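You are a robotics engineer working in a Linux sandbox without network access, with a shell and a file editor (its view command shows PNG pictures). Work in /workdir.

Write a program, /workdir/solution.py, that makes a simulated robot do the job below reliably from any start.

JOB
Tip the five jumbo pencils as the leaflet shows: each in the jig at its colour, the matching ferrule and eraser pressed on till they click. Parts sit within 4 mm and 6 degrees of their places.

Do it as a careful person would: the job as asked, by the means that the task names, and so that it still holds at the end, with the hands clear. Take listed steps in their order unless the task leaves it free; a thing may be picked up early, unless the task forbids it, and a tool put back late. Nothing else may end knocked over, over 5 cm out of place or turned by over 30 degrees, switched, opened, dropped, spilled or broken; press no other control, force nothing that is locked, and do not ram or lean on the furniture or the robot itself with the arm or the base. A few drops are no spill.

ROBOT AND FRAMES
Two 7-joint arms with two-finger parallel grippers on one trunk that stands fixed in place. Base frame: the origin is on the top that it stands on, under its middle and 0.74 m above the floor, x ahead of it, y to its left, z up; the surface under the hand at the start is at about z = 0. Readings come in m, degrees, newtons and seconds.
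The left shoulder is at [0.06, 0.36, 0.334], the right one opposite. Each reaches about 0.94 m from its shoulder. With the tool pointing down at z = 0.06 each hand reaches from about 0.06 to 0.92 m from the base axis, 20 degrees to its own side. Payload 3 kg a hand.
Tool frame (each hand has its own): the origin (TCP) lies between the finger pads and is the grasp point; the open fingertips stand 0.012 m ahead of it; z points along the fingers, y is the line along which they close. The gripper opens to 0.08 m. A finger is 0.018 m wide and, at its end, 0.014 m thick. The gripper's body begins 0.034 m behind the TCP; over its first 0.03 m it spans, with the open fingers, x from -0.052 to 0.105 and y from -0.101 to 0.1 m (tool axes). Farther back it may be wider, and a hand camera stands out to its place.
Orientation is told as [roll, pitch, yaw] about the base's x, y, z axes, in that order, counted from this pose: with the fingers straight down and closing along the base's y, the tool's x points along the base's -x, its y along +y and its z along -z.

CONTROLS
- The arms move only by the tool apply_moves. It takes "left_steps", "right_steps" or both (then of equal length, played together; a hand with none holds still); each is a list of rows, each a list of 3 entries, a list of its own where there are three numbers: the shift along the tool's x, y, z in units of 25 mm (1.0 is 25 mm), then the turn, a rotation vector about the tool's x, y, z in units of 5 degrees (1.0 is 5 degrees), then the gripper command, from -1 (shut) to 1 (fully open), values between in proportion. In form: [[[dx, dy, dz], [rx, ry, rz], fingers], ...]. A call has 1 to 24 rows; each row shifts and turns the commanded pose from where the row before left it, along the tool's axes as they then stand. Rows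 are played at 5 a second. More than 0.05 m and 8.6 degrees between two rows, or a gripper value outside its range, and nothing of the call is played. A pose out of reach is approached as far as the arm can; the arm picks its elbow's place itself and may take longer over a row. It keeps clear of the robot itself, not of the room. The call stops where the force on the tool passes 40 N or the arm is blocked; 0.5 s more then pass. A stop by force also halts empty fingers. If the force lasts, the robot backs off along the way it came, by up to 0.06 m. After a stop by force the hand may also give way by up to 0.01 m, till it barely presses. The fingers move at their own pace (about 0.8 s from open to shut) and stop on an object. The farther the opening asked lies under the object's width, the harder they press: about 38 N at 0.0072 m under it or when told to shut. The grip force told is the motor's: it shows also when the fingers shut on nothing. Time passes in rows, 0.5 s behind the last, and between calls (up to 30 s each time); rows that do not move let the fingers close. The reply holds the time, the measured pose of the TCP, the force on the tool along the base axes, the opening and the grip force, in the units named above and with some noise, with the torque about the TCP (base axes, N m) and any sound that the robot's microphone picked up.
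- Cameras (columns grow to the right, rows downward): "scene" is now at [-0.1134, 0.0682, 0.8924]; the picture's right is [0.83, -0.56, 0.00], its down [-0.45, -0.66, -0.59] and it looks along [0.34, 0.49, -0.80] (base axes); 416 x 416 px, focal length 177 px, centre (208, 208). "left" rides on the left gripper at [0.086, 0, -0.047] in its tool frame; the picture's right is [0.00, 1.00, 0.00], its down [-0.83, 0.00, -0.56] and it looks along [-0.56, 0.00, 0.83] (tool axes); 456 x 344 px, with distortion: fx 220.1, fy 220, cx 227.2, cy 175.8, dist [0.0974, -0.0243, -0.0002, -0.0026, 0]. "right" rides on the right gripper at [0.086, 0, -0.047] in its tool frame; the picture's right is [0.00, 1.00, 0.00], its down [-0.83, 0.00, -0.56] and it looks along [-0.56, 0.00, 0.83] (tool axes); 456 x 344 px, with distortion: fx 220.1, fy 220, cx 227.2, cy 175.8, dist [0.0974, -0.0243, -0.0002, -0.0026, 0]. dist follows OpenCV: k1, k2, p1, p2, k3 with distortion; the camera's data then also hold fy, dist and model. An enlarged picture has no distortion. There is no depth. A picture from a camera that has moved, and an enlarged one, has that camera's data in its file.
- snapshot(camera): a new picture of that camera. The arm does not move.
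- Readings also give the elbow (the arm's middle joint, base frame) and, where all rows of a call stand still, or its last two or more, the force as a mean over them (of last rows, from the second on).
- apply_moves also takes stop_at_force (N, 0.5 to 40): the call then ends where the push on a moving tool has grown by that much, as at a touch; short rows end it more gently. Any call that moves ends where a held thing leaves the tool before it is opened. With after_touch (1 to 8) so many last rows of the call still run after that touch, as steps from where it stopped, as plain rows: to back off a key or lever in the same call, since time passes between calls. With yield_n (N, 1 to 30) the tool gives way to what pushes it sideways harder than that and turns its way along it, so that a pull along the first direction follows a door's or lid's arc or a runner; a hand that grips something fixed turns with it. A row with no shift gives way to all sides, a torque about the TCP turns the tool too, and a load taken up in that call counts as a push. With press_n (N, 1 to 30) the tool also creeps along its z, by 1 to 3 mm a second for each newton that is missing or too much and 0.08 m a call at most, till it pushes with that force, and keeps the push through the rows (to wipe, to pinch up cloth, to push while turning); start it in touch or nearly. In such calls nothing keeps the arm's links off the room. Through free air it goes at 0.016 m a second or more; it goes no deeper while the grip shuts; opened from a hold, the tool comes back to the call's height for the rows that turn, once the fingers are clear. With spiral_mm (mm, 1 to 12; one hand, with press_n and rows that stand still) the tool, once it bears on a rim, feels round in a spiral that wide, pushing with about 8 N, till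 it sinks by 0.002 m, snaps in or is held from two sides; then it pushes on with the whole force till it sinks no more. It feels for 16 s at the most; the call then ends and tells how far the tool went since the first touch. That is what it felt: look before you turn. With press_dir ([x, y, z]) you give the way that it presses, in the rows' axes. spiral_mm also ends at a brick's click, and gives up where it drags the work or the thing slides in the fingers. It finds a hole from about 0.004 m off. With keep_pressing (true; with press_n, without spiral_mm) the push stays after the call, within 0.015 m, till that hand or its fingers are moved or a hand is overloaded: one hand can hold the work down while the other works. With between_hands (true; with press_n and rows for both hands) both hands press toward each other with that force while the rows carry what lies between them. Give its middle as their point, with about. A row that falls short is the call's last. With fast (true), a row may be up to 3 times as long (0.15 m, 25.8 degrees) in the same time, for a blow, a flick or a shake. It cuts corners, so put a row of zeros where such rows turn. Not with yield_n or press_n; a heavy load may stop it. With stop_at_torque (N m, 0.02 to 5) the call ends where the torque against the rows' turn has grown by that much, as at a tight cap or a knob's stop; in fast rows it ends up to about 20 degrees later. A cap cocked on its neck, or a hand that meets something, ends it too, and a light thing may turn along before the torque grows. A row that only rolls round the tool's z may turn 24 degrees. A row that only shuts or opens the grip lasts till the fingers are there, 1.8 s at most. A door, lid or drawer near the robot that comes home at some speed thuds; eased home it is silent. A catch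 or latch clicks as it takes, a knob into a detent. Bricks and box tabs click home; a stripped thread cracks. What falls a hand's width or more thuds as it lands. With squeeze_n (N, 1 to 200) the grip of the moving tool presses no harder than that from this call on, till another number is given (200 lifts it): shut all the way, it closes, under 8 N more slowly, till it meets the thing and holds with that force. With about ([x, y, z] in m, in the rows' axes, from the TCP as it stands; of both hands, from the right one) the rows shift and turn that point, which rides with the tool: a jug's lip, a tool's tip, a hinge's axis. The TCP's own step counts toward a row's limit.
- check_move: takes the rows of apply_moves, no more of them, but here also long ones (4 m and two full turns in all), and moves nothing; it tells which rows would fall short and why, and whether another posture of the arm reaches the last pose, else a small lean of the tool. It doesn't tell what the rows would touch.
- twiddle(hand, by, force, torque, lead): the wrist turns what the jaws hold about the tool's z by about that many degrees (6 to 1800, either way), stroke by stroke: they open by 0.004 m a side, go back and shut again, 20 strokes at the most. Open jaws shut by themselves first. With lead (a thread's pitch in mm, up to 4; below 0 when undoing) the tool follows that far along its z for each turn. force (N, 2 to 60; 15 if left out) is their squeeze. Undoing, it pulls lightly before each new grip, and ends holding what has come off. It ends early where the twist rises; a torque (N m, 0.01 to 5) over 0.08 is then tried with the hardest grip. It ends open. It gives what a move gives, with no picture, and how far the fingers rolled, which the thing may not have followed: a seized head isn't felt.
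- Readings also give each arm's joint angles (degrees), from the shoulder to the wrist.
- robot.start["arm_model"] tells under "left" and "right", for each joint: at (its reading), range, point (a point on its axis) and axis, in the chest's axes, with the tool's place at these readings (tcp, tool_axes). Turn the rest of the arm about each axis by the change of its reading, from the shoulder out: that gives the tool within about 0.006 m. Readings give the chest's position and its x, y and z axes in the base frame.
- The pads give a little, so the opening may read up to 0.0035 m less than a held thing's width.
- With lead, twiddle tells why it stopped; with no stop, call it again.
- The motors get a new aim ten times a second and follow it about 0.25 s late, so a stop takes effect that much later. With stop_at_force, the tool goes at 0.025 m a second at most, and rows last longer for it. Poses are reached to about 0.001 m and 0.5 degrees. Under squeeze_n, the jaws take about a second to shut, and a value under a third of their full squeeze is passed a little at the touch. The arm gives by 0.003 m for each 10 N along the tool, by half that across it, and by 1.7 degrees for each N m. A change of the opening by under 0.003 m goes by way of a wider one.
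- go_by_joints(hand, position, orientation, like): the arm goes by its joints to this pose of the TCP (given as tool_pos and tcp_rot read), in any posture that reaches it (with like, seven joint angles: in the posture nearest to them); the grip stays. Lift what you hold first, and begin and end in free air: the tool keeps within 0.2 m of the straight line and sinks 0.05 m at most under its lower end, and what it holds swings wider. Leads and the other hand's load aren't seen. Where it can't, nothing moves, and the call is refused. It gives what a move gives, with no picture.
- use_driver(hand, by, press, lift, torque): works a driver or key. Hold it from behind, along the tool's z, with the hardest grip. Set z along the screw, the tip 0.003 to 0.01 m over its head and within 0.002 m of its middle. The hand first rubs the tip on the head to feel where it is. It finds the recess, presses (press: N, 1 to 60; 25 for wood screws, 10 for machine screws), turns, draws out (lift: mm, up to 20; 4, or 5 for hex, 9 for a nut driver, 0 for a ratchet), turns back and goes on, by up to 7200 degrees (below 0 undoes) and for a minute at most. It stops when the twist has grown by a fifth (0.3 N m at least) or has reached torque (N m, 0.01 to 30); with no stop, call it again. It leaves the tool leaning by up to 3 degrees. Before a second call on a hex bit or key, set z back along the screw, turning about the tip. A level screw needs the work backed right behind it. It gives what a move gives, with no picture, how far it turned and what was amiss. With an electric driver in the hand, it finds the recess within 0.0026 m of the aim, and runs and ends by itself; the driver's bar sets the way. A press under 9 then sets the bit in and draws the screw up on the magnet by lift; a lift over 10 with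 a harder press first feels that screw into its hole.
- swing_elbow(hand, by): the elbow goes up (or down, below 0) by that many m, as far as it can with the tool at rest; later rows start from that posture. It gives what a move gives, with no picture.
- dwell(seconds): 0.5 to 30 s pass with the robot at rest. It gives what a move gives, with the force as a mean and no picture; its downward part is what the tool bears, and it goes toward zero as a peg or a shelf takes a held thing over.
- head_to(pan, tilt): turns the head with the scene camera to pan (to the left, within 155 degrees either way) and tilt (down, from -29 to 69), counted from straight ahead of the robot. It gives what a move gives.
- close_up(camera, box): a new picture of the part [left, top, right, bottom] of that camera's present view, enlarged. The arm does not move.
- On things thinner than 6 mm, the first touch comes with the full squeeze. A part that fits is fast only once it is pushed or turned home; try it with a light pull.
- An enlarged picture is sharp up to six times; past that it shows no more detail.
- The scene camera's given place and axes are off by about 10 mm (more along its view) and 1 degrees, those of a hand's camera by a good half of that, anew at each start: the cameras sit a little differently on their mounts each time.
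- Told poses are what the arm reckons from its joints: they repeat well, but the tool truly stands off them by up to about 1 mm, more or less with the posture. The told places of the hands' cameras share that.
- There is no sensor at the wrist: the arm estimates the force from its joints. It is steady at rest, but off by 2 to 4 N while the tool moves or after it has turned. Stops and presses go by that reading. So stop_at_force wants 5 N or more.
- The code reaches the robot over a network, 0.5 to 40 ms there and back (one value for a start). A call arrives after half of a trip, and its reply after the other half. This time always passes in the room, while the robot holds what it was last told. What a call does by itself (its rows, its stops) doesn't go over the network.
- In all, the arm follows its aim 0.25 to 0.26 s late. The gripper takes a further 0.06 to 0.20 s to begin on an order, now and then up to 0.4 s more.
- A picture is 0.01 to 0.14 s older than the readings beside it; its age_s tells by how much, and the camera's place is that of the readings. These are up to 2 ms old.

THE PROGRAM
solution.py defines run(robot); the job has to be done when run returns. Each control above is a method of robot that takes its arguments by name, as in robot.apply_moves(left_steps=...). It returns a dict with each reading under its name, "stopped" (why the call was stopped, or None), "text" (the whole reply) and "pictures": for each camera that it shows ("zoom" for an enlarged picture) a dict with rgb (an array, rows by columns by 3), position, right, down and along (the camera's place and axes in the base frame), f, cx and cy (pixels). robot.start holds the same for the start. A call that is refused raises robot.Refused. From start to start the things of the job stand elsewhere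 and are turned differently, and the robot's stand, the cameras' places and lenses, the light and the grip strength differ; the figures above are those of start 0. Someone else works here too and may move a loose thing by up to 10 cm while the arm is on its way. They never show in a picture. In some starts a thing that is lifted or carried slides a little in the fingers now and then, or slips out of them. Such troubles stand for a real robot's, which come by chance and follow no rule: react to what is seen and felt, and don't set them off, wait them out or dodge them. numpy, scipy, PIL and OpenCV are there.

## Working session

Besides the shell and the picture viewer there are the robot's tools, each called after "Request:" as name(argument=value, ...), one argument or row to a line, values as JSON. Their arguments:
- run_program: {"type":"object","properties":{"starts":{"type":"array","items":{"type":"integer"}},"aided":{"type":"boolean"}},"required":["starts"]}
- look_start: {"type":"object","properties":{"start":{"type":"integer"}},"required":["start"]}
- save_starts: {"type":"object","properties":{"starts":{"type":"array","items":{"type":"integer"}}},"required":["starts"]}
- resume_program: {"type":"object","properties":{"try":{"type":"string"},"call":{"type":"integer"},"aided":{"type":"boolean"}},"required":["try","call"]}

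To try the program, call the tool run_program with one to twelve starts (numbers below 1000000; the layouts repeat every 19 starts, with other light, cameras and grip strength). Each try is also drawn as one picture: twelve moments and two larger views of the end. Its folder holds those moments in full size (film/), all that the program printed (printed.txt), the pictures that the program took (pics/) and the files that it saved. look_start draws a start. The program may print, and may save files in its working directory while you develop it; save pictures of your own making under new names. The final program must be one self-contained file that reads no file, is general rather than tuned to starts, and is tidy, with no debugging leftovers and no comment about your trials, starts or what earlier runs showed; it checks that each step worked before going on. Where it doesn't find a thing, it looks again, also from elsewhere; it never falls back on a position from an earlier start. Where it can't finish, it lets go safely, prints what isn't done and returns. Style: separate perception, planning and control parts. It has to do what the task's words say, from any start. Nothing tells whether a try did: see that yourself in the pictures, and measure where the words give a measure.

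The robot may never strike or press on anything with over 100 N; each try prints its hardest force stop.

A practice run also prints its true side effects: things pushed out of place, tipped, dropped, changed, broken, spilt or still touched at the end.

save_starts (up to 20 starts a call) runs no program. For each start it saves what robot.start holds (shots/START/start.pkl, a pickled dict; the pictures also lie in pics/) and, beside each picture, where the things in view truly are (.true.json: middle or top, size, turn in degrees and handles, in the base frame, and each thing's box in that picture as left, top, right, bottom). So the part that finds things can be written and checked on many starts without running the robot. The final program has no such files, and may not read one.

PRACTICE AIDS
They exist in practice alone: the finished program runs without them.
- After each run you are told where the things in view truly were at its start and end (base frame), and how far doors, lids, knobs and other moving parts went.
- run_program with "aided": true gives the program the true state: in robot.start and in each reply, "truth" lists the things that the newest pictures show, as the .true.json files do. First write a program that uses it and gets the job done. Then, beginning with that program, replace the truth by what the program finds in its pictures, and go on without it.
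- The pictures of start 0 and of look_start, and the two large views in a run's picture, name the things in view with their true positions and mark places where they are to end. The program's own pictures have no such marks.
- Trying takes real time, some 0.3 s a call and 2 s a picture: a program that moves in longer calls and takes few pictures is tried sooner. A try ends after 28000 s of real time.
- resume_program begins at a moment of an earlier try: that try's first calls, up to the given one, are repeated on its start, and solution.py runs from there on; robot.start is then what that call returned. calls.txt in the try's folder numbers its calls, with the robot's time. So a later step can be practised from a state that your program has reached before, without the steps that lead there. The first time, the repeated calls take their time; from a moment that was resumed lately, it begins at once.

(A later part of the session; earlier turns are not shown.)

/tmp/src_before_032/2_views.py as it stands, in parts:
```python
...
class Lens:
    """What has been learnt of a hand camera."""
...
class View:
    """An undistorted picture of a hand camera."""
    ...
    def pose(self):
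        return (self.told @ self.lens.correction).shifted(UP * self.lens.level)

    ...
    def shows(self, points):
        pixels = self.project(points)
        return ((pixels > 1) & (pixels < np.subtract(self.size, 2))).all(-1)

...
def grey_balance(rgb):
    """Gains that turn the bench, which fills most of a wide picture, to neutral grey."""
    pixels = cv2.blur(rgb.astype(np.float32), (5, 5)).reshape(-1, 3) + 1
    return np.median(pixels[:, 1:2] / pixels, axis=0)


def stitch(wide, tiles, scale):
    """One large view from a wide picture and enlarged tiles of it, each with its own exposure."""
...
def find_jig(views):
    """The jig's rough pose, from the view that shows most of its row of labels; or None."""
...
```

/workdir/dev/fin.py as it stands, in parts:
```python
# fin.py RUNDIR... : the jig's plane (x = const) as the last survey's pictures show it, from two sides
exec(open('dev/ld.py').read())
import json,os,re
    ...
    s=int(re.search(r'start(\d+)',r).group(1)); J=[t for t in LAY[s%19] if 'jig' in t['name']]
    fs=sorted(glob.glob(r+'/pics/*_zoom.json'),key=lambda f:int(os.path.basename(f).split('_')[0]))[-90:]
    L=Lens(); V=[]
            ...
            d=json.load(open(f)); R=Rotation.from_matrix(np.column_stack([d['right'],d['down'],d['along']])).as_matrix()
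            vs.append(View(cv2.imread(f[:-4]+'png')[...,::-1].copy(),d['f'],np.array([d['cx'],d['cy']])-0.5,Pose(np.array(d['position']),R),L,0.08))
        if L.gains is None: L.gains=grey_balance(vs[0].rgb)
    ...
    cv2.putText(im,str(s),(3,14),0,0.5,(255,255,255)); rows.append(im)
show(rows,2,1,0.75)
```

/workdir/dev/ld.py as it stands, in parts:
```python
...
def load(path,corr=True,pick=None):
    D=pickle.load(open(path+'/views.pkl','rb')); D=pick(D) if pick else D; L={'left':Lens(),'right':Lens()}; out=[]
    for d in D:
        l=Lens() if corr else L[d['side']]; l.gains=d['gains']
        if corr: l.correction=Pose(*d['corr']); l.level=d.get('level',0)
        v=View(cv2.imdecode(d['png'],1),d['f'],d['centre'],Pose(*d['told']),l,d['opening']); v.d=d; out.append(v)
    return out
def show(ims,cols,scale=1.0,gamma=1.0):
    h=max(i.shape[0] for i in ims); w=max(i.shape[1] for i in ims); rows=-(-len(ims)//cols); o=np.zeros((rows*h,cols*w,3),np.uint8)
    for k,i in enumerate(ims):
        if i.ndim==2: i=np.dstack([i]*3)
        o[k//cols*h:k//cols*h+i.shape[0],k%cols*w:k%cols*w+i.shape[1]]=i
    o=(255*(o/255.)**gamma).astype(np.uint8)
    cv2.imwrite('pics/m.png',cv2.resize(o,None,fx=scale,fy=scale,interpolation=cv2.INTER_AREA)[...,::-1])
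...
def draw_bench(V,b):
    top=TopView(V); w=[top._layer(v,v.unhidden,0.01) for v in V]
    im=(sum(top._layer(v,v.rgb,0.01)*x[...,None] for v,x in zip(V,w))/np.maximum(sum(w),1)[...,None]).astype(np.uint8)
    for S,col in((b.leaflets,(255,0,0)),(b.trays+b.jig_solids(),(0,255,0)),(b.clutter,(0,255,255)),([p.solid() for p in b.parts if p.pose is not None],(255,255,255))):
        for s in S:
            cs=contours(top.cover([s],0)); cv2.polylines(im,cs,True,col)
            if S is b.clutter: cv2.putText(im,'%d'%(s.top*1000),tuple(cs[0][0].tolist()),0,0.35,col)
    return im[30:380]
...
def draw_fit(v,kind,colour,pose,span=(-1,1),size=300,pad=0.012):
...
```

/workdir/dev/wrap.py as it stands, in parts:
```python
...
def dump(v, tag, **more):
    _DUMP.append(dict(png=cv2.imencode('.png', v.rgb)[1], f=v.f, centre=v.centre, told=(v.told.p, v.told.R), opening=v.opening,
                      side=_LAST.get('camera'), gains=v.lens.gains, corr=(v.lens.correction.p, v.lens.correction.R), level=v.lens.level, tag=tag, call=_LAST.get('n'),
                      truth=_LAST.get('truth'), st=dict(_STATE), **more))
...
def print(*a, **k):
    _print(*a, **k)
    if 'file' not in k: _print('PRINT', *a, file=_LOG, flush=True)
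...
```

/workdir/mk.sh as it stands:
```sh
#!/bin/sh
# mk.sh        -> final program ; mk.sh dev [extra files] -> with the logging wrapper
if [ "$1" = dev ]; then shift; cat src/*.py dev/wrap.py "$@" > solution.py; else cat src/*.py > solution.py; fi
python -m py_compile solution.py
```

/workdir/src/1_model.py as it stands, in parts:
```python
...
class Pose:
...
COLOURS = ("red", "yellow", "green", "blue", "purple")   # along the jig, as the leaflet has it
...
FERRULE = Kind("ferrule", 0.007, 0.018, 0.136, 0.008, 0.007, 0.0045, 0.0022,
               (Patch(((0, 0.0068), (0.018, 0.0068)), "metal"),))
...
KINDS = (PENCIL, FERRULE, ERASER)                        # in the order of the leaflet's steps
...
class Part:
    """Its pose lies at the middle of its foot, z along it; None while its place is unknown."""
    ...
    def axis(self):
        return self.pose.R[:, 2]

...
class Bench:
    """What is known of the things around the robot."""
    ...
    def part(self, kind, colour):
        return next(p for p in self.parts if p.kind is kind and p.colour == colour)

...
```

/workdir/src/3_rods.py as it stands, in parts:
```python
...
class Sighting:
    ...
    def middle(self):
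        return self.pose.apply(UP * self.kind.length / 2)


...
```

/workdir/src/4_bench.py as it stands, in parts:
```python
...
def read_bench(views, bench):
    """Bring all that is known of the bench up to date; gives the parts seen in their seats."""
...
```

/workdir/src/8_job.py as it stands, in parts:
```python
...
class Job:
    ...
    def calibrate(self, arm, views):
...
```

```bash
cd /workdir; rm -f pics/m.png; sed -i 's/show(rows,2,1,0.75)/show(rows,2,0.75,0.75)/' dev/fin.py; python dev/fin.py runs/037_start*; for r in runs/037*; do echo $r snaps $(grep -c "snap" $r/o.txt) afresh $(grep -c "press_n': 11" $r/o.txt) thuds $(grep -c thud $r/o.txt); done; python - <<'EOF'
import glob,re,numpy as np
for f in sorted(glob.glob('/workdir/runs/03[567]*/o.txt')):
    for i,l in enumerate(open(f)):
        m=re.search(r'F (\[[^]]*\])',l)
        if m and 'press_n' not in l and np.linalg.norm(eval(m.group(1)))>9: print(f[14:-6],i+1,re.sub(r' q \[[^]]*\]','',l.strip())[:130])
EOF
```

```text
runs/037_start92 snaps 10 afresh 0 thuds 0
runs/037_start93 snaps 10 afresh 0 thuds 0
runs/037_start94 snaps 10 afresh 0 thuds 0
runs/037_start95 snaps 10 afresh 1 thuds 0
runs/037_start96 snaps 10 afresh 1 thuds 0
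runs/037_start97 snaps 10 afresh 0 thuds 0
runs/037_start98 snaps 10 afresh 0 thuds 0
runs/037_start99 snaps 10 afresh 1 thuds 2
035_start77 310 #408 go r 442.9 [0.2996, -0.5606, 0.4572] [0.2, -0.1, -40.3] F [1.7, 8.7, -4.5] 0.0264 {'dq': 0.3}
035_start77 311 #409 ap r 443.6 [0.2996, -0.5607, 0.4571] [0.1, 0.0, -40.0] F [2.5, 8.9, -7.3] 0.0264
035_start77 518 #577 go r 664.7 [0.2994, -0.5607, 0.4576] [0.2, 0.2, -40.2] F [-0.2, 7.8, -5.0] 0.0264 {'dq': 0.2}
035_start77 519 #578 ap r 665.4 [0.2996, -0.5607, 0.4577] [0.0, 0.3, -39.9] F [-0.8, 9.1, -5.7] 0.0264
035_start77 529 #628 ap r 680.5 [0.2996, -0.5606, 0.4576] [0.0, 0.3, -39.9] F [-0.1, 8.5, -3.1] 0.0796
035_start77 542 #681 go r 701.0 [0.2932, -0.4294, 0.3426] [0.2, 33.9, 0.1] F [3.2, 7.2, -4.6] 0.0796 {'dq': 0.5}
035_start77 549 #695 go r 732.5 [0.2994, -0.5613, 0.4578] [0.1, 0.1, -40.3] F [-0.5, 7.5, -5.4] 0.0263 {'dq': 0.2}
035_start77 657 #873 go r 882.6 [0.2991, -0.5608, 0.4574] [0.2, 0.1, -40.2] F [0.9, 8.7, -3.5] 0.0263 {'dq': 0.2}
035_start77 739 #941 go r 969.8 [0.2992, -0.5609, 0.4577] [0.1, -0.1, -39.9] F [-2.5, 7.6, -4.6] 0.0257 {'dq': 0.1}
035_start77 740 #942 ap r 970.5 [0.2996, -0.5607, 0.4577] [0.0, 0.0, -39.9] F [-1.8, 8.2, -5.1] 0.0257
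035_start77 772 #1008 ap r 1009.8 [0.2995, -0.5605, 0.4577] [0.0, -0.1, -39.8] F [0.1, 8.8, -4.2] 0.0798
035_start77 793 #1076 go r 1058.3 [0.4067, 0.123, 0.2148] [-0.1, 12.1, -30.0] F [2.2, 8.0, -4.0] 0.0256 {'dq': 0.9}
035_start77 833 #1109 ap r 1103.4 [0.2999, -0.5607, 0.458] [0.0, -0.1, -39.9] F [3.8, 7.7, -4.5] 0.0257
035_start77 868 #1178 ap r 1144.5 [0.2998, -0.5611, 0.4577] [0.0, -0.1, -39.9] F [2.3, 8.5, -3.3] 0.08
035_start77 872 #1182 go r 1151.8 [0.4166, -0.3093, 0.4046] [5.4, 15.8, -18.3] F [4.3, 8.0, -2.3] 0.08 {'dq': 0.2}
035_start77 881 #1231 go r 1164.8 [0.293, -0.4293, 0.3429] [0.2, 33.8, 0.1] F [6.8, 5.8, -6.0] 0.08 {'dq': 0.7}
035_start77 882 #1232 ap r 1165.5 [0.2931, -0.4293, 0.3428] [0.2, 33.9, 0.1] F [5.5, 5.1, -5.2] 0.08
035_start77 913 #1263 go r 1212.4 [0.2996, -0.5615, 0.4569] [0.0, -0.1, -40.1] F [-0.4, 7.5, -5.0] 0.026 {'dq': 0.3}
035_start77 924 #1314 ap r 1227.9 [0.3001, -0.5612, 0.457] [0.0, 0.0, -40.0] F [1.8, 8.1, -3.8] 0.0797
035_start82 476 #544 go l 611.9 [0.299, 0.5607, 0.4579] [0.0, -0.2, 40.0] F [-3.1, -8.3, -2.8] 0.0257 {'dq': 0.3}
035_start82 546 #653 go l 694.1 [0.2991, 0.5613, 0.4577] [0.0, 0.2, 40.1] F [-1.7, -10.1, -0.7] 0.08 {'dq': 0.2}
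035_start82 547 #654 ap l 694.9 [0.2994, 0.5611, 0.4577] [0.0, 0.2, 40.1] F [-1.7, -9.8, -0.7] 0.08
035_start82 734 #900 go l 926.4 [0.2992, 0.5614, 0.4575] [0.0, 0.1, 40.1] F [-2.5, -9.4, -1.9] 0.0797 {'dq': 0.1}
035_start82 735 #901 ap l 927.1 [0.2996, 0.5612, 0.4575] [0.0, 0.1, 40.1] F [-2.7, -9.0, -1.5] 0.0797
036_start85 44 #153 go r 70.8 [0.3616, -0.1685, 0.3442] [-0.1, -0.2, 120.1] F [-7.2, 3.6, -4.2] 0.08 {'dq': 0.8}
036_start87 141 #268 go r 232.7 [0.3318, 0.2238, 0.3108] [0.1, -11.9, 179.8] F [0.5, -7.3, -5.5] 0.0266 {'dq': 1.8}
036_start87 146 #273 ap r 237.7 [0.3212, 0.2485, 0.1732] [-0.2, -12.0, -179.6] F [1.9, -8.4, -6.9] 0.0266
036_start87 149 #275 ap r 239.1 [0.3215, 0.1993, 0.1731] [-0.3, -12.0, -179.6] F [1.0, -8.5, -4.6] 0.0266
036_start87 152 #277 ap r 240.3 [0.3313, 0.2233, 0.1583] [0.3, -11.9, 179.8] F [0.4, -8.2, -4.6] 0.0266
036_start87 275 #379 ap r 393.4 [0.2891, 0.2217, 0.1586] [0.0, 12.1, -30.1] F [-2.4, 7.2, 5.2] 0.0263
036_start87 293 #394 ap r 413.7 [0.3033, -0.075, 0.1868] [0.0, 12.5, 100.2] F [2.7, -7.3, -6.6] 0.0126
036_start87 295 #396 ap r 414.7 [0.3048, -0.0747, 0.1882] [0.0, 12.5, 100.2] F [0.6, -8.2, -5.6] 0.0126
036_start87 306 #404 go r 434.0 [0.299, -0.5608, 0.4576] [0.1, 0.2, -40.0] F [-2.6, 7.6, 5.5] 0.0263 {'dq': 0.2}
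036_start87 307 #405 ap r 434.7 [0.2989, -0.5609, 0.4577] [0.0, 0.2, -39.9] F [-2.2, 8.6, 4.8] 0.0263
036_start87 388 #472 go r 524.1 [0.3, -0.5604, 0.4581] [0.0, 0.1, -40.3] F [-1.6, 9.1, 5.0] 0.0259 {'dq': 0.3}
036_start87 389 #473 ap r 525.6 [0.2989, -0.5606, 0.4579] [0.1, 0.1, -40.2] F [-1.3, 9.7, 4.9] 0.0259
036_start87 505 #568 go r 649.1 [0.343, -0.408, 0.3651] [1.4, 12.7, -12.9] F [-3.0, 8.5, 3.0] 0.0259 {'dq': 0.3}
036_start87 706 #774 ap r 856.7 [0.2991, -0.5608, 0.4576] [-0.2, 0.0, -40.0] F [2.7, 9.0, 3.7] 0.0799
036_start87 725 #841 go r 900.4 [0.2991, -0.5613, 0.4575] [0.1, 0.2, -40.0] F [3.2, 8.0, 2.7] 0.0266 {'dq': 0.1}
036_start90 353 #446 go r 503.9 [0.2992, -0.5609, 0.4579] [0.0, 0.1, -40.1] F [3.4, 1.4, 8.6] 0.0263 {'dq': 0.4}
036_start90 354 #447 ap r 504.6 [0.2992, -0.5605, 0.4579] [0.0, 0.1, -40.0] F [3.2, 1.2, 8.9] 0.0263
036_start90 374 #464 ap l 527.4 [0.3051, 0.0668, 0.21] [0.0, -0.1, 40.2] F [-2.2, 6.6, -5.8] 0.013
036_start90 376 #467 ap l 529.5 [0.3317, 0.0565, 0.1942] [0.0, -0.1, 39.6] F [-1.6, 6.9, -6.3] 0.013
036_start90 640 #682 ap l 807.4 [0.336, -0.0247, 0.2095] [-0.1, 12.1, 59.8] F [-4.6, 6.0, -7.1] 0.0094
036_start90 647 #687 ap l 810.0 [0.3055, -0.0294, 0.2094] [-0.1, 12.1, 59.7] F [-4.2, 5.5, -5.8] 0.0094
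036_start90 658 #695 go l 827.4 [0.3202, -0.2735, 0.2285] [16.6, -6.8, -166.2] F [3.3, -7.0, 7.3] 0.0266 {'dq': 2.0}
036_start90 736 #769 go l 910.8 [0.3827, 0.2831, 0.3373] [12.3, 34.1, 8.3] F [-2.0, 6.3, -7.0] 0.0799 {'dq': 0.8}
036_start90 743 #796 go l 922.2 [0.4632, 0.0202, 0.3434] [0.2, 33.8, 0.3] F [-1.9, 5.5, -7.2] 0.0799 {'dq': 0.3}
036_start90 744 #797 ap l 922.9 [0.4632, 0.0202, 0.3434] [0.1, 33.8, 0.3] F [-1.8, 5.4, -7.0] 0.0799
036_start90 745 #808 ap r 925.3 [0.2995, -0.5607, 0.4577] [0.0, 0.1, -40.0] F [1.9, 0.6, 10.1] 0.0799
036_start90 764 #875 ap l 968.3 [0.299, 0.5608, 0.4572] [-0.1, 0.0, 40.0] F [-2.8, 5.1, -7.0] 0.0256
036_start90 766 #877 go r 972.0 [0.2994, -0.561, 0.4577] [0.1, -0.1, -40.2] F [1.9, 1.6, 9.8] 0.0256 {'dq': 0.2}
036_start90 767 #878 ap r 972.8 [0.2995, -0.5607, 0.4578] [0.0, -0.1, -40.0] F [2.1, 1.2, 10.0] 0.0256
036_start90 768 #879 go l 973.5 [0.299, 0.5608, 0.4572] [-0.1, 0.0, 40.0] F [-2.4, 5.1, -7.2] 0.0256 {'dq': 0.2}
036_start90 769 #880 ap l 974.2 [0.299, 0.5608, 0.4572] [-0.1, 0.0, 40.0] F [-2.4, 5.2, -7.4] 0.0256
036_start91 267 #372 go r 387.1 [0.2994, -0.5618, 0.4575] [-0.2, 0.1, -40.1] F [-3.5, -11.1, 1.9] 0.0255 {'dq': 0.2}
036_start91 268 #373 ap r 387.8 [0.2998, -0.5616, 0.4574] [-0.2, 0.1, -40.0] F [-3.7, -10.8, 2.2] 0.0255
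036_start91 343 #436 go r 487.6 [0.2997, -0.5615, 0.4577] [0.0, 0.1, -40.2] F [-2.8, -9.3, 0.5] 0.0258 {'dq': 0.4}
036_start91 344 #437 ap r 488.3 [0.2999, -0.5613, 0.4577] [-0.1, 0.1, -40.0] F [-2.8, -9.1, 0.8] 0.0258
036_start91 446 #522 ap r 599.6 [0.2658, 0.0204, 0.2098] [0.3, -47.5, 179.7] F [4.0, 7.5, -3.0] 0.0129
037_start93 532 #585 go r 687.3 [0.4597, -0.2516, 0.2098] [0.0, -11.9, -170.1] F [-7.2, 2.8, 6.3] 0.0264 {'dq': 1.3}
037_start93 533 #586 ap r 688.0 [0.4598, -0.2517, 0.2098] [0.0, -11.9, -170.2] F [-7.4, 3.1, 6.6] 0.0264
037_start93 536 #589 ap r 690.6 [0.4596, -0.2507, 0.0494] [0.0, -12.1, -169.7] F [-7.4, 2.0, 6.8] 0.0264
037_start93 537 #590 ap r 691.5 [0.4596, -0.2507, 0.0496] [0.0, -12.1, -169.7] F [-8.2, 2.2, 7.2] 0.0264
037_start93 540 #592 ap r 692.4 [0.4596, -0.2508, 0.0495] [0.0, -12.1, -170.2] F [-7.7, 0.3, 6.5] 0.0264
037_start93 570 #616 go r 726.3 [0.2998, -0.5609, 0.4579] [0.2, -0.1, -40.3] F [7.1, -3.5, -5.5] 0.0258 {'dq': 0.3}
037_start93 785 #856 go r 952.4 [0.3827, -0.2405, 0.3418] [-10.1, 32.8, -6.5] F [8.5, -1.9, -4.5] 0.0801 {'dq': 0.6}
037_start93 791 #882 ap r 959.7 [0.2933, -0.4804, 0.3432] [0.0, 33.8, -0.1] F [7.4, -1.8, -5.3] 0.0801
037_start93 797 #896 ap r 977.1 [0.2992, -0.5605, 0.4572] [0.0, 0.1, -40.0] F [7.9, -2.4, -3.6] 0.0258
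```

View /workdir/pics/m.png

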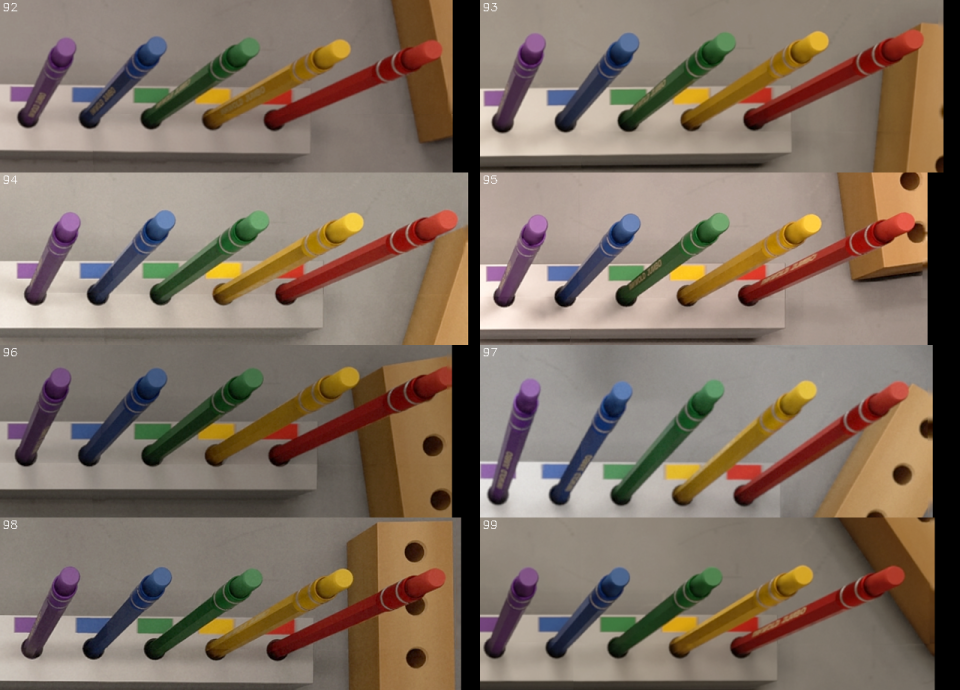

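```bash
cd /workdir && ./mk.sh && wc -l solution.py && grep -n -i "truth\|pickle\|open(\|debug\|trial\|layout\|earlier run" solution.py; awk 'length>100{print FILENAME": "FNR}' solution.py; python - <<'EOF'
import ast,re,collections
src=open('/workdir/solution.py').read(); t=ast.parse(src)
words=collections.Counter(re.findall(r'[A-Za-z_]\w*',src))
names=set()
for n in ast.walk(t):
    if isinstance(n,(ast.FunctionDef,ast.ClassDef)): names.add(n.name)
    if isinstance(n,ast.Name) and isinstance(n.ctx,ast.Store): names.add(n.id)
    if isinstance(n,ast.Attribute) and isinstance(n.ctx,ast.Store): names.add(n.attr)
    if isinstance(n,ast.alias): names.add(n.asname or n.name)
print('used once:',[n for n in names if words[n]<2])
for f in ast.walk(t):
    if isinstance(f,ast.FunctionDef):
        st={n.id for n in ast.walk(f) if isinstance(n,ast.Name) and isinstance(n.ctx,ast.Store)}|{a.arg for a in f.args.args}
        ld={n.id for n in ast.walk(f) if isinstance(n,ast.Name) and isinstance(n.ctx,ast.Load)}
        if st-ld-{'_','self'}: print('unused in',f.name,st-ld-{'_','self'})
import builtins
alln=names|{a.arg for f in ast.walk(t) if isinstance(f,(ast.FunctionDef,ast.Lambda)) for a in f.args.args+[x for x in (f.args.vararg,f.args.kwarg) if x]}|set(dir(builtins))
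print('undefined:',{n.id for n in ast.walk(t) if isinstance(n,ast.Name)}-alln)
EOF
```

```text
2120 solution.py
used once: ['__matmul__', '__str__', 'run']
undefined: {'refusal', 'mishap'}
```

Request:
run_program(
  starts=[100,101,102,103,104,105,106,107],
  aided=false,
)

```text
start 100: the program ran to its end; ended at 1059 s after 1013 calls; force stops 0; side effects: none; picture: runs/038_start100/film.png
truly, at the start (base frame, m): jumbo pencil middle [0.318, 0.242, 0.077], turned -68.0 degrees; jumbo pencil middle [0.201, 0.196, 0.077], turned -43.0 degrees; jumbo pencil middle [0.357, 0.258, 0.077], turned -18.0 degrees; jumbo pencil middle [0.24, 0.211, 0.077], turned 7.0 degrees; jumbo pencil middle [0.279, 0.227, 0.077], turned 32.0 degrees; leaflet middle [0.584, 0.058, 0.133], turned -89.0 degrees; jumbo pencil block middle [0.279, 0.227, 0.016], turned -68.0 degrees
truly, at the end (base frame, m): new cutter middle [0.27, -0.48, 0.033], turned -90.0 degrees; new cutter middle [0.27, -0.42, 0.033], turned -90.0 degrees
Setback: the red ferrule is not where it was
All five pencils stand in the jig with their ferrules and erasers clicked on.

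start 101: the program ran to its end; ended at 1072 s after 1009 calls; force stops 0; side effects: none; picture: runs/038_start101/film.png
truly, at the start (base frame, m): jumbo pencil middle [0.405, 0.278, 0.077], turned -116.0 degrees; jumbo pencil middle [0.291, 0.332, 0.077], turned -91.0 degrees; jumbo pencil middle [0.443, 0.26, 0.077], turned -66.0 degrees; jumbo pencil middle [0.329, 0.314, 0.077], turned -41.0 degrees; jumbo pencil middle [0.367, 0.296, 0.077], turned -16.0 degrees; ferrule middle [0.434, 0.03, 0.009], turned 53.0 degrees; ferrule middle [0.382, -0.004, 0.009], turned -85.0 degrees; leaflet middle [0.591, -0.054, 0.133], turned -81.0 degrees; jumbo pencil block middle [0.367, 0.296, 0.016], turned -116.0 degrees; tip board middle [0.305, -0.155, 0.006], turned -90.0 degrees
truly, at the end (base frame, m): jumbo pencil middle [0.304, 0.165, 0.075], turned 169.0 degrees; jumbo pencil middle [0.306, 0.07, 0.075], turned -117.0 degrees; jumbo pencil middle [0.305, 0.022, 0.075], turned -71.0 degrees; jumbo pencil middle [0.305, -0.025, 0.075], turned 160.0 degrees; bell housing middle [0.4, -0.67, 0.034], turned -90.0 degrees
Setback: the right arm stopped: stopped (right hand): the held thing left the tool; the commanded pose is now the measured one
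All five pencils stand in the jig with their ferrules and erasers clicked on.

start 102: the program ran to its end; ended at 1288 s after 1234 calls; force stops 0; side effects: none; picture: runs/038_start102/film.png
truly, at the start (base frame, m): jumbo pencil middle [0.319, 0.62, 0.077], turned -78.0 degrees; jumbo pencil middle [0.36, 0.629, 0.077], turned -28.0 degrees; eraser plug middle [0.49, 0.132, 0.011], turned 132.0 degrees; ferrule middle [0.388, 0.32, 0.009], turned 85.0 degrees; eraser plug middle [0.558, 0.174, 0.011], turned 172.0 degrees; eraser plug middle [0.356, 0.232, 0.011], turned 121.0 degrees; leaflet middle [0.566, 0.419, 0.133], turned -94.0 degrees; jumbo pencil block middle [0.277, 0.612, 0.016], turned -78.0 degrees; leaflet middle [0.609, -0.22, 0.133], turned -90.0 degrees; tip board middle [0.301, 0.139, 0.006], turned -91.0 degrees
truly, at the end (base frame, m): jumbo pencil middle [0.305, 0.466, 0.075], turned -68.0 degrees; jumbo pencil middle [0.305, 0.37, 0.075], turned -78.0 degrees; eraser plug middle [0.305, 0.466, 0.156], turned -117.0 degrees; ferrule middle [0.305, 0.418, 0.145], turned 85.0 degrees; eraser plug middle [0.305, 0.274, 0.156], turned -39.0 degrees; jumbo pencil block middle [0.277, 0.612, 0.016], turned -78.0 degrees
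Setback: the green eraser is not where it was
Setback: the right arm stopped: stopped (right hand): the held thing left the tool; the commanded pose is now the measured one
All five pencils stand in the jig with their ferrules and erasers clicked on.

start 103: the program ran to its end; ended at 1035 s after 898 calls; force stops 0; side effects: none; picture: runs/038_start103/film.png
truly, at the start (base frame, m): jumbo pencil middle [0.232, 0.098, 0.077], turned -39.0 degrees; eraser plug middle [0.448, -0.16, 0.011], turned -25.0 degrees; ferrule middle [0.476, -0.209, 0.009], turned 151.0 degrees; eraser plug middle [0.519, -0.428, 0.011], turned -164.0 degrees; ferrule middle [0.42, -0.355, 0.017], turned -95.0 degrees; leaflet middle [0.605, -0.13, 0.133], turned -89.0 degrees; jumbo pencil block middle [0.307, 0.135, 0.016], turned -64.0 degrees; tip board middle [0.376, -0.373, 0.006], turned -95.0 degrees
truly, at the end (base frame, m): eraser plug middle [0.306, -0.034, 0.156], turned -116.0 degrees; ferrule middle [0.305, -0.082, 0.145], turned -88.0 degrees; new cutter middle [0.27, -0.58, 0.033], turned -90.0 degrees; new cutter middle [0.27, -0.52, 0.033], turned -90.0 degrees; rusty cutter middle [0.39, -0.58, 0.021], turned -90.0 degrees; rusty cutter middle [0.39, -0.52, 0.021], turned -90.0 degrees
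All five pencils stand in the jig with their ferrules and erasers clicked on.

start 104: the program ran to its end; ended at 956 s after 977 calls; force stops 0; side effects: none; picture: runs/038_start104/film.png
truly, at the start (base frame, m): jumbo pencil middle [0.347, 0.177, 0.077], turned -119.0 degrees; jumbo pencil middle [0.236, 0.238, 0.077], turned -94.0 degrees; jumbo pencil middle [0.384, 0.157, 0.077], turned -69.0 degrees; jumbo pencil middle [0.273, 0.218, 0.077], turned -44.0 degrees; jumbo pencil middle [0.31, 0.197, 0.077], turned -19.0 degrees; ferrule middle [0.374, -0.155, 0.009], turned 90.0 degrees; ferrule middle [0.393, -0.098, 0.009], turned -100.0 degrees; eraser plug middle [0.412, -0.052, 0.011], turned 120.0 degrees; eraser plug middle [0.361, -0.325, 0.011], turned -84.0 degrees; ferrule middle [0.439, -0.105, 0.009], turned -15.0 degrees; leaflet middle [0.596, -0.144, 0.133], turned -88.0 degrees; rusty cutter middle [0.39, -0.42, 0.021], turned -90.0 degrees; tip board middle [0.305, -0.255, 0.006], turned -90.0 degrees; rusty cutter middle [0.39, -0.48, 0.021], turned -90.0 degrees; cutter board middle [0.27, -0.45, 0.012], turned -90.0 degrees; leaflet middle [0.609, -0.62, 0.133], turned -90.0 degrees
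truly, at the end (base frame, m): jumbo pencil middle [0.305, 0.065, 0.075], turned -170.0 degrees; jumbo pencil middle [0.305, 0.018, 0.075], turned -120.0 degrees; jumbo pencil middle [0.305, -0.03, 0.075], turned 4.0 degrees; jumbo pencil middle [0.305, -0.079, 0.075], turned -91.0 degrees; jumbo pencil middle [0.305, -0.125, 0.075], turned 31.0 degrees; new cutter middle [0.27, -0.48, 0.033], turned -90.0 degrees; new cutter middle [0.27, -0.42, 0.033], turned -90.0 degrees
Setback: the yellow eraser is not where it was
All five pencils stand in the jig with their ferrules and erasers clicked on.

start 105: the program ran to its end; ended at 1387 s after 1336 calls; force stops 0; side effects: none; picture: runs/038_start105/film.png
truly, at the start (base frame, m): leaflet middle [0.529, 0.014, 0.133], turned -92.0 degrees; jumbo pencil block middle [0.244, 0.193, 0.016], turned -69.0 degrees
truly, at the end (base frame, m): rusty cutter middle [0.34, -0.48, 0.021], turned -90.0 degrees
Setback: the left arm stopped: stopped in row 9 (left hand): the held thing left the tool; the commanded pose is now the measured one
Setback: the yellow eraser is not where it was
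Setback: the left arm stopped: stopped in row 9 (left hand): the held thing left the tool; the commanded pose is now the measured one
All five pencils stand in the jig with their ferrules and erasers clicked on.

start 106: the program ran to its end; ended at 923 s after 847 calls; force stops 0; side effects: none; picture: runs/038_start106/film.png
truly, at the start (base frame, m): jumbo pencil middle [0.33, 0.224, 0.077], turned -88.0 degrees; jumbo pencil middle [0.372, 0.226, 0.077], turned -38.0 degrees; jumbo pencil middle [0.246, 0.221, 0.077], turned -13.0 degrees; ferrule middle [0.492, -0.282, 0.009], turned 152.0 degrees; eraser plug middle [0.425, -0.131, 0.011], turned 130.0 degrees; eraser plug middle [0.427, 0.104, 0.011], turned -120.0 degrees; ferrule middle [0.46, -0.174, 0.009], turned 62.0 degrees; leaflet middle [0.603, -0.019, 0.133], turned -92.0 degrees; leaflet middle [0.609, -0.57, 0.133], turned -90.0 degrees; jumbo pencil block middle [0.288, 0.223, 0.016], turned -88.0 degrees; cutter board middle [0.27, -0.4, 0.012], turned -90.0 degrees; tip board middle [0.305, -0.205, 0.006], turned -90.0 degrees
truly, at the end (base frame, m): eraser plug middle [0.305, 0.068, 0.156], turned 0.0 degrees; eraser plug middle [0.305, 0.02, 0.156], turned 170.0 degrees; ferrule middle [0.305, -0.077, 0.145], turned -28.0 degrees; new cutter middle [0.27, -0.43, 0.033], turned -90.0 degrees
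All five pencils stand in the jig with their ferrules and erasers clicked on.

start 107: the program ran to its end; ended at 1259 s after 1289 calls; force stops 0; side effects: none; picture: runs/038_start107/film.png
truly, at the start (base frame, m): jumbo pencil middle [0.397, 0.305, 0.077], turned -109.0 degrees; jumbo pencil middle [0.278, 0.346, 0.077], turned -84.0 degrees; jumbo pencil middle [0.436, 0.291, 0.077], turned -59.0 degrees; jumbo pencil middle [0.317, 0.332, 0.077], turned -34.0 degrees; jumbo pencil middle [0.357, 0.318, 0.077], turned -9.0 degrees; eraser plug middle [0.423, 0.202, 0.011], turned 154.0 degrees; leaflet middle [0.606, 0.015, 0.133], turned -95.0 degrees; jumbo pencil block middle [0.357, 0.318, 0.016], turned -109.0 degrees
truly, at the end (base frame, m): jumbo pencil middle [0.306, 0.166, 0.075], turned -129.0 degrees; jumbo pencil middle [0.305, 0.118, 0.075], turned -150.0 degrees; jumbo pencil middle [0.305, 0.07, 0.075], turned -180.0 degrees; jumbo pencil middle [0.306, 0.022, 0.075], turned -61.0 degrees; jumbo pencil middle [0.305, -0.026, 0.075], turned 11.0 degrees; eraser plug middle [0.306, 0.166, 0.156], turned 44.0 degrees; bell housing middle [0.4, -0.67, 0.034], turned -90.0 degrees
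Setback: the right arm stopped: stopped in row 1 (right hand): the held thing left the tool; the commanded pose is now the measured one
Setback: the left arm stopped: stopped in row 10 (left hand): the held thing left the tool; the commanded pose is now the measured one
All five pencils stand in the jig with their ferrules and erasers clicked on.
```

```bash
cd /workdir; cp solution.py /tmp/final_038.py; rm -f pics/m.png; python dev/fin.py runs/038_start*
```

```text
(no output)
```

View /workdir/pics/m.png

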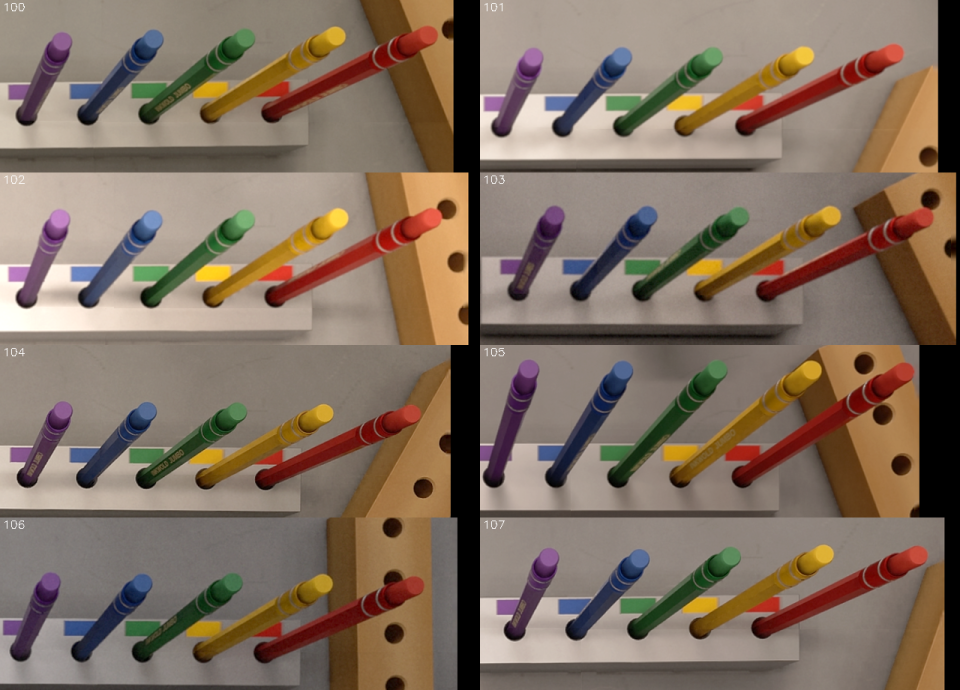

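Request:
run_program(
  starts=[108,109,110,111,112,113,114,115],
  aided=false,
)

```text
start 108: the program ran to its end; ended at 1030 s after 943 calls; force stops 0; side effects: none; picture: runs/039_start108/film.png
truly, at the start (base frame, m): jumbo pencil middle [0.254, 0.26, 0.077], turned -60.0 degrees; jumbo pencil middle [0.145, 0.197, 0.077], turned -35.0 degrees; jumbo pencil middle [0.291, 0.281, 0.077], turned -10.0 degrees; jumbo pencil middle [0.182, 0.218, 0.077], turned 15.0 degrees; jumbo pencil middle [0.218, 0.239, 0.077], turned 40.0 degrees; eraser plug middle [0.462, -0.129, 0.011], turned -49.0 degrees; leaflet middle [0.506, 0.145, 0.133], turned -84.0 degrees; tip board middle [0.305, -0.205, 0.006], turned -90.0 degrees; jumbo pencil block middle [0.218, 0.239, 0.016], turned -60.0 degrees
truly, at the end (base frame, m): jumbo pencil middle [0.305, 0.116, 0.075], turned -159.0 degrees; new cutter middle [0.27, -0.43, 0.033], turned -90.0 degrees
All five pencils stand in the jig with their ferrules and erasers clicked on.

start 109: the program ran to its end; ended at 1492 s after 1875 calls; force stops 0; side effects: none; picture: runs/039_start109/film.png
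truly, at the start (base frame, m): jumbo pencil middle [0.293, 0.227, 0.077], turned -84.0 degrees; jumbo pencil middle [0.168, 0.214, 0.077], turned -59.0 degrees; jumbo pencil middle [0.335, 0.231, 0.077], turned -34.0 degrees; jumbo pencil middle [0.21, 0.218, 0.077], turned -9.0 degrees; jumbo pencil middle [0.251, 0.222, 0.077], turned 16.0 degrees; ferrule middle [0.408, -0.155, 0.009], turned 115.0 degrees; leaflet middle [0.532, 0.103, 0.133], turned -89.0 degrees; rusty cutter middle [0.39, -0.42, 0.021], turned -90.0 degrees; rusty cutter middle [0.39, -0.48, 0.021], turned -90.0 degrees; leaflet middle [0.609, -0.62, 0.133], turned -90.0 degrees; new cutter middle [0.27, -0.42, 0.033], turned -90.0 degrees; tip board middle [0.319, -0.27, 0.006], turned -87.0 degrees; new cutter middle [0.27, -0.48, 0.033], turned -90.0 degrees; cutter board middle [0.27, -0.45, 0.012], turned -90.0 degrees
truly, at the end (base frame, m): jumbo pencil middle [0.305, 0.065, 0.075], turned -104.0 degrees; jumbo pencil middle [0.305, 0.017, 0.075], turned -30.0 degrees; jumbo pencil middle [0.305, -0.03, 0.075], turned 20.0 degrees; jumbo pencil middle [0.305, -0.079, 0.075], turned 79.0 degrees; jumbo pencil middle [0.305, -0.126, 0.075], turned 75.0 degrees; new cutter middle [0.27, -0.48, 0.033], turned -90.0 degrees; new cutter middle [0.27, -0.42, 0.033], turned -90.0 degrees
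Setback: the red ferrule slipped out
Setback: the yellow ferrule slipped out
Setback: the left arm stopped: stopped (left hand): the held thing left the tool; the commanded pose is now the measured one
Setback: the green ferrule has not been found
Setback: there is no way to grip the green ferrule
Setback: there is no way to grip the green ferrule
Setback: there is no way to grip the green ferrule
Not fitted, or not seen in place: green ferrule, green eraser

start 110: the program ran to its end; ended at 1219 s after 1193 calls; force stops 0; side effects: none; picture: runs/039_start110/film.png
truly, at the start (base frame, m): jumbo pencil middle [0.245, 0.23, 0.077], turned -59.0 degrees; jumbo pencil middle [0.136, 0.166, 0.077], turned -34.0 degrees; jumbo pencil middle [0.281, 0.252, 0.077], turned -9.0 degrees; jumbo pencil middle [0.172, 0.188, 0.077], turned 16.0 degrees; jumbo pencil middle [0.209, 0.209, 0.077], turned 41.0 degrees; leaflet middle [0.564, 0.14, 0.133], turned -89.0 degrees; rusty cutter middle [0.34, -0.37, 0.021], turned -90.0 degrees; tip board middle [0.255, -0.205, 0.006], turned -90.0 degrees; jumbo pencil block middle [0.209, 0.209, 0.016], turned -59.0 degrees; rusty cutter middle [0.34, -0.43, 0.021], turned -90.0 degrees
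truly, at the end (base frame, m): jumbo pencil middle [0.255, 0.116, 0.075], turned -90.0 degrees
Setback: the red ferrule is not where it was
Setback: the blue ferrule slipped out
All five pencils stand in the jig with their ferrules and erasers clicked on.

start 111: the program ran to its end; ended at 972 s after 881 calls; force stops 0; side effects: none; picture: runs/039_start111/film.png
truly, at the start (base frame, m): jumbo pencil middle [0.243, 0.228, 0.077], turned -78.0 degrees; jumbo pencil middle [0.119, 0.202, 0.077], turned -53.0 degrees; jumbo pencil middle [0.284, 0.236, 0.077], turned -28.0 degrees; jumbo pencil middle [0.161, 0.21, 0.077], turned -3.0 degrees; jumbo pencil middle [0.202, 0.219, 0.077], turned 22.0 degrees; leaflet middle [0.596, -0.036, 0.133], turned -86.0 degrees; tip board middle [0.305, -0.255, 0.006], turned -90.0 degrees; leaflet middle [0.609, -0.62, 0.133], turned -90.0 degrees
truly, at the end (base frame, m): new cutter middle [0.27, -0.48, 0.033], turned -90.0 degrees; new cutter middle [0.27, -0.42, 0.033], turned -90.0 degrees
All five pencils stand in the jig with their ferrules and erasers clicked on.

start 112: the program ran to its end; ended at 1322 s after 1333 calls; force stops 0; side effects: none; picture: runs/039_start112/film.png
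truly, at the start (base frame, m): jumbo pencil middle [0.383, 0.213, 0.077], turned -96.0 degrees; jumbo pencil middle [0.258, 0.226, 0.077], turned -71.0 degrees; jumbo pencil middle [0.425, 0.208, 0.077], turned -46.0 degrees; jumbo pencil middle [0.299, 0.221, 0.077], turned -21.0 degrees; jumbo pencil middle [0.341, 0.217, 0.077], turned 4.0 degrees; leaflet middle [0.587, 0.077, 0.133], turned -92.0 degrees; jumbo pencil block middle [0.341, 0.217, 0.016], turned -96.0 degrees; tip board middle [0.305, -0.255, 0.006], turned -90.0 degrees
truly, at the end (base frame, m): jumbo pencil middle [0.305, 0.018, 0.075], turned -159.0 degrees; new cutter middle [0.27, -0.48, 0.033], turned -90.0 degrees; new cutter middle [0.27, -0.42, 0.033], turned -90.0 degrees
Setback: the right arm does not reach down
Setback: the right arm does not reach down
Setback: the right arm does not reach down
Setback: the right arm does not reach down
Setback: the right arm stopped: stopped in row 1 (right hand): the held thing left the tool; the commanded pose is now the measured one
Setback: the red eraser is not where it was
Setback: the red eraser is not where it was
All five pencils stand in the jig with their ferrules and erasers clicked on.

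start 113: the program ran to its end; ended at 853 s after 826 calls; force stops 0; side effects: none; picture: runs/039_start113/film.png
truly, at the start (base frame, m): jumbo pencil middle [0.4, 0.147, 0.077], turned -107.0 degrees; jumbo pencil middle [0.28, 0.184, 0.077], turned -82.0 degrees; jumbo pencil middle [0.441, 0.134, 0.077], turned -57.0 degrees; jumbo pencil middle [0.32, 0.172, 0.077], turned -32.0 degrees; jumbo pencil middle [0.36, 0.159, 0.077], turned -7.0 degrees; eraser plug middle [0.431, -0.057, 0.011], turned -121.0 degrees; ferrule middle [0.441, -0.135, 0.009], turned -148.0 degrees; ferrule middle [0.405, -0.276, 0.017], turned -89.0 degrees; eraser plug middle [0.399, -0.037, 0.011], turned 94.0 degrees; eraser plug middle [0.422, -0.455, 0.011], turned 150.0 degrees; leaflet middle [0.605, 0.027, 0.133], turned -88.0 degrees; tip board middle [0.405, -0.298, 0.006], turned -89.0 degrees; rusty cutter middle [0.39, -0.47, 0.021], turned -90.0 degrees; rusty cutter middle [0.39, -0.53, 0.021], turned -90.0 degrees; cutter board middle [0.27, -0.5, 0.012], turned -90.0 degrees; jumbo pencil block middle [0.36, 0.159, 0.016], turned -107.0 degrees
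truly, at the end (base frame, m): new cutter middle [0.27, -0.53, 0.033], turned -90.0 degrees; new cutter middle [0.27, -0.47, 0.033], turned -90.0 degrees; rusty cutter middle [0.39, -0.53, 0.021], turned -90.0 degrees
All five pencils stand in the jig with their ferrules and erasers clicked on.

start 114: the program ran to its end; ended at 1153 s after 1097 calls; force stops 0; side effects: none; picture: runs/039_start114/film.png
truly, at the start (base frame, m): jumbo pencil middle [0.213, 0.697, 0.077], turned -83.0 degrees; jumbo pencil middle [0.088, 0.681, 0.077], turned -58.0 degrees; jumbo pencil middle [0.255, 0.702, 0.077], turned -33.0 degrees; ferrule middle [0.242, 0.165, 0.009], turned 61.0 degrees; eraser plug middle [0.275, 0.323, 0.011], turned -91.0 degrees; ferrule middle [0.376, 0.428, 0.009], turned -179.0 degrees; eraser plug middle [0.428, 0.467, 0.011], turned -176.0 degrees; ferrule middle [0.305, 0.267, 0.017], turned -90.0 degrees; eraser plug middle [0.225, 0.453, 0.011], turned 116.0 degrees; ferrule middle [0.328, 0.175, 0.007], turned 179.0 degrees; eraser plug middle [0.324, 0.15, 0.011], turned -66.0 degrees; leaflet middle [0.609, -0.12, 0.133], turned -90.0 degrees; rusty cutter middle [0.39, 0.08, 0.021], turned -90.0 degrees; tip board middle [0.305, 0.245, 0.006], turned -90.0 degrees; leaflet middle [0.595, 0.469, 0.133], turned -98.0 degrees; cutter board middle [0.27, 0.05, 0.012], turned -90.0 degrees
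truly, at the end (base frame, m): jumbo pencil middle [0.304, 0.566, 0.075], turned -53.0 degrees; jumbo pencil middle [0.305, 0.47, 0.075], turned -81.0 degrees; ferrule middle [0.304, 0.566, 0.145], turned 0.0 degrees; eraser plug middle [0.304, 0.566, 0.156], turned 109.0 degrees; ferrule middle [0.304, 0.519, 0.145], turned -67.0 degrees; eraser plug middle [0.304, 0.519, 0.156], turned -76.0 degrees; ferrule middle [0.305, 0.47, 0.145], turned -41.0 degrees; eraser plug middle [0.305, 0.47, 0.156], turned 88.0 degrees; ferrule middle [0.306, 0.374, 0.145], turned 85.0 degrees; eraser plug middle [0.306, 0.374, 0.156], turned -117.0 degrees
Setback: the left arm stopped: stopped in row 9 (left hand): the held thing left the tool; the commanded pose is now the measured one
All five pencils stand in the jig with their ferrules and erasers clicked on.

start 115: the program ran to its end; ended at 1301 s after 1260 calls; force stops 0; side effects: none; picture: runs/039_start115/film.png
truly, at the start (base frame, m): jumbo pencil middle [0.379, 0.249, 0.077], turned -81.0 degrees; jumbo pencil middle [0.255, 0.23, 0.077], turned -56.0 degrees; jumbo pencil middle [0.421, 0.256, 0.077], turned -31.0 degrees; jumbo pencil middle [0.296, 0.236, 0.077], turned -6.0 degrees; jumbo pencil middle [0.338, 0.243, 0.077], turned 19.0 degrees; leaflet middle [0.61, 0.077, 0.133], turned -88.0 degrees; leaflet middle [0.609, -0.57, 0.133], turned -90.0 degrees; tip board middle [0.305, -0.205, 0.006], turned -90.0 degrees; cutter board middle [0.27, -0.4, 0.012], turned -90.0 degrees; jumbo pencil block middle [0.338, 0.243, 0.016], turned -81.0 degrees
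truly, at the end (base frame, m): new cutter middle [0.27, -0.43, 0.033], turned -90.0 degrees
Setback: the left arm stopped: stopped in row 7 (left hand): the held thing left the tool; the commanded pose is now the measured one
Setback: the right arm stopped: stopped (right hand): the held thing left the tool; the commanded pose is now the measured one
All five pencils stand in the jig with their ferrules and erasers clicked on.
```

```bash
cd /workdir; rm -f pics/m.png; python dev/fin.py runs/039_start*; cp pics/m.png pics/fin039.png; cat > dev/fp.py <<'EOF'
# rebuild the views of a run without wrapper from its pics: panoramas(run) -> (surveys, jig)
exec(open('dev/ld.py').read())
import json,os,re
def rd(f,L):
    d=json.load(open(f)); R=Rotation.from_matrix(np.column_stack([d['right'],d['down'],d['along']])).as_matrix()
    return View(cv2.imread(f[:-4]+'png')[...,::-1].copy(),d['f'],np.array([d['cx'],d['cy']])-0.5,Pose(np.array(d['position']),R),L,0.08)
def panoramas(r):
    fs=sorted(glob.glob('runs/'+r+'/pics/*_zoom.json'),key=lambda f:int(os.path.basename(f).split('_')[0]))
    J=[json.load(open(f)) for f in fs]; L={'left':Lens(),'right':Lens()}; seq=[]; i=0
    while i<len(fs):
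        if i+9<len(fs) and np.linalg.norm(np.subtract(J[i]['position'],J[i+9]['position']))<0.003 and J[i]['f']<J[i+1]['f']/2:
            l=L['left' if J[i]['position'][1]>-0.002 else 'right']; vs=[rd(f,l) for f in fs[i:i+10]]
            if l.gains is None: l.gains=grey_balance(vs[0].rgb)
            seq.append(('p',stitch(vs[0],vs[1:],3))); i+=10
        else: seq.append(('s',fs[i])); i+=1
    P=[v for k,v in seq if k=='p']; k0=next(k for k,v in enumerate(P) if find_jig([v])); rough=find_jig([P[k0]])
    S=[v for k,v in seq if k=='s']; jigs={}
    for side,cal in(('right',S[:9]),('left',S[9:18])):
        own=[v for v in P[k0+1:k0+12] if v.lens is L[side]]
        jigs[side]=calibrate(L[side],own+[rd(f,L[side]) for f in cal],own,rough)
    groups=[P[k0+1:k0+10]]; last=-9
    for v in P[k0+12:]:
        if v.told.p[1]>last: groups.append([])
        groups[-1].append(v); last=v.told.p[1]
    return groups,jigs['left' if rough.p[1]>=0 else 'right']
def save_bench(b,f):
    sol=lambda S:[(s.pose.p,s.pose.R,s.half,s.radius) for s in S]; pr=lambda p:p and (p.p,p.R)
    pickle.dump(dict(jig=pr(b.jig),parts=[(pr(p.pose),p.fitted) for p in b.parts],leaflets=sol(b.leaflets),trays=sol(b.trays),clutter=sol(b.clutter)),open(f,'wb'))
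EOF
cat > dev/t34.py <<'EOF'
exec(open('dev/fp.py').read())
G,jig=panoramas('039_start109'); print([len(g) for g in G],jig.p)
for n in (3,4,len(G)-1):
    b=Bench([Part(k,c) for k in KINDS for c in COLOURS],jig); seated=read_bench(G[n],b)
    for p in seated: p.fitted=True
    p=b.part(FERRULE,'green'); print(n,len(seated),p.pose and (p.middle.round(4),p.axis.round(2))); save_bench(b,'/tmp/109_%d.pkl'%n)
    for v in G[n]: v.__dict__.pop('brightness',None)
V=G[-1]; ims=[draw_fit(v,FERRULE,'green',p.pose,size=300,pad=0.07) for v in V if v.shows(p.middle[None]).all()]
show(ims,4,1,0.7); cv2.imwrite('pics/b.png',draw_bench(V,b)[...,::-1])
EOF
rm -f pics/m.png; python dev/t34.py
```

```text
[9, 9, 9, 9, 12, 9, 9, 9, 9, 9] [ 3.04180380e-01 -3.04635806e-02 -2.08166817e-17]
3 5 None
4 9 (array([ 0.6718, -0.3992,  0.0071]), array([ 0.15,  0.99, -0.03]))
9 13 (array([ 0.6724, -0.3992,  0.007 ]), array([ 0.22,  0.97, -0.02]))
```

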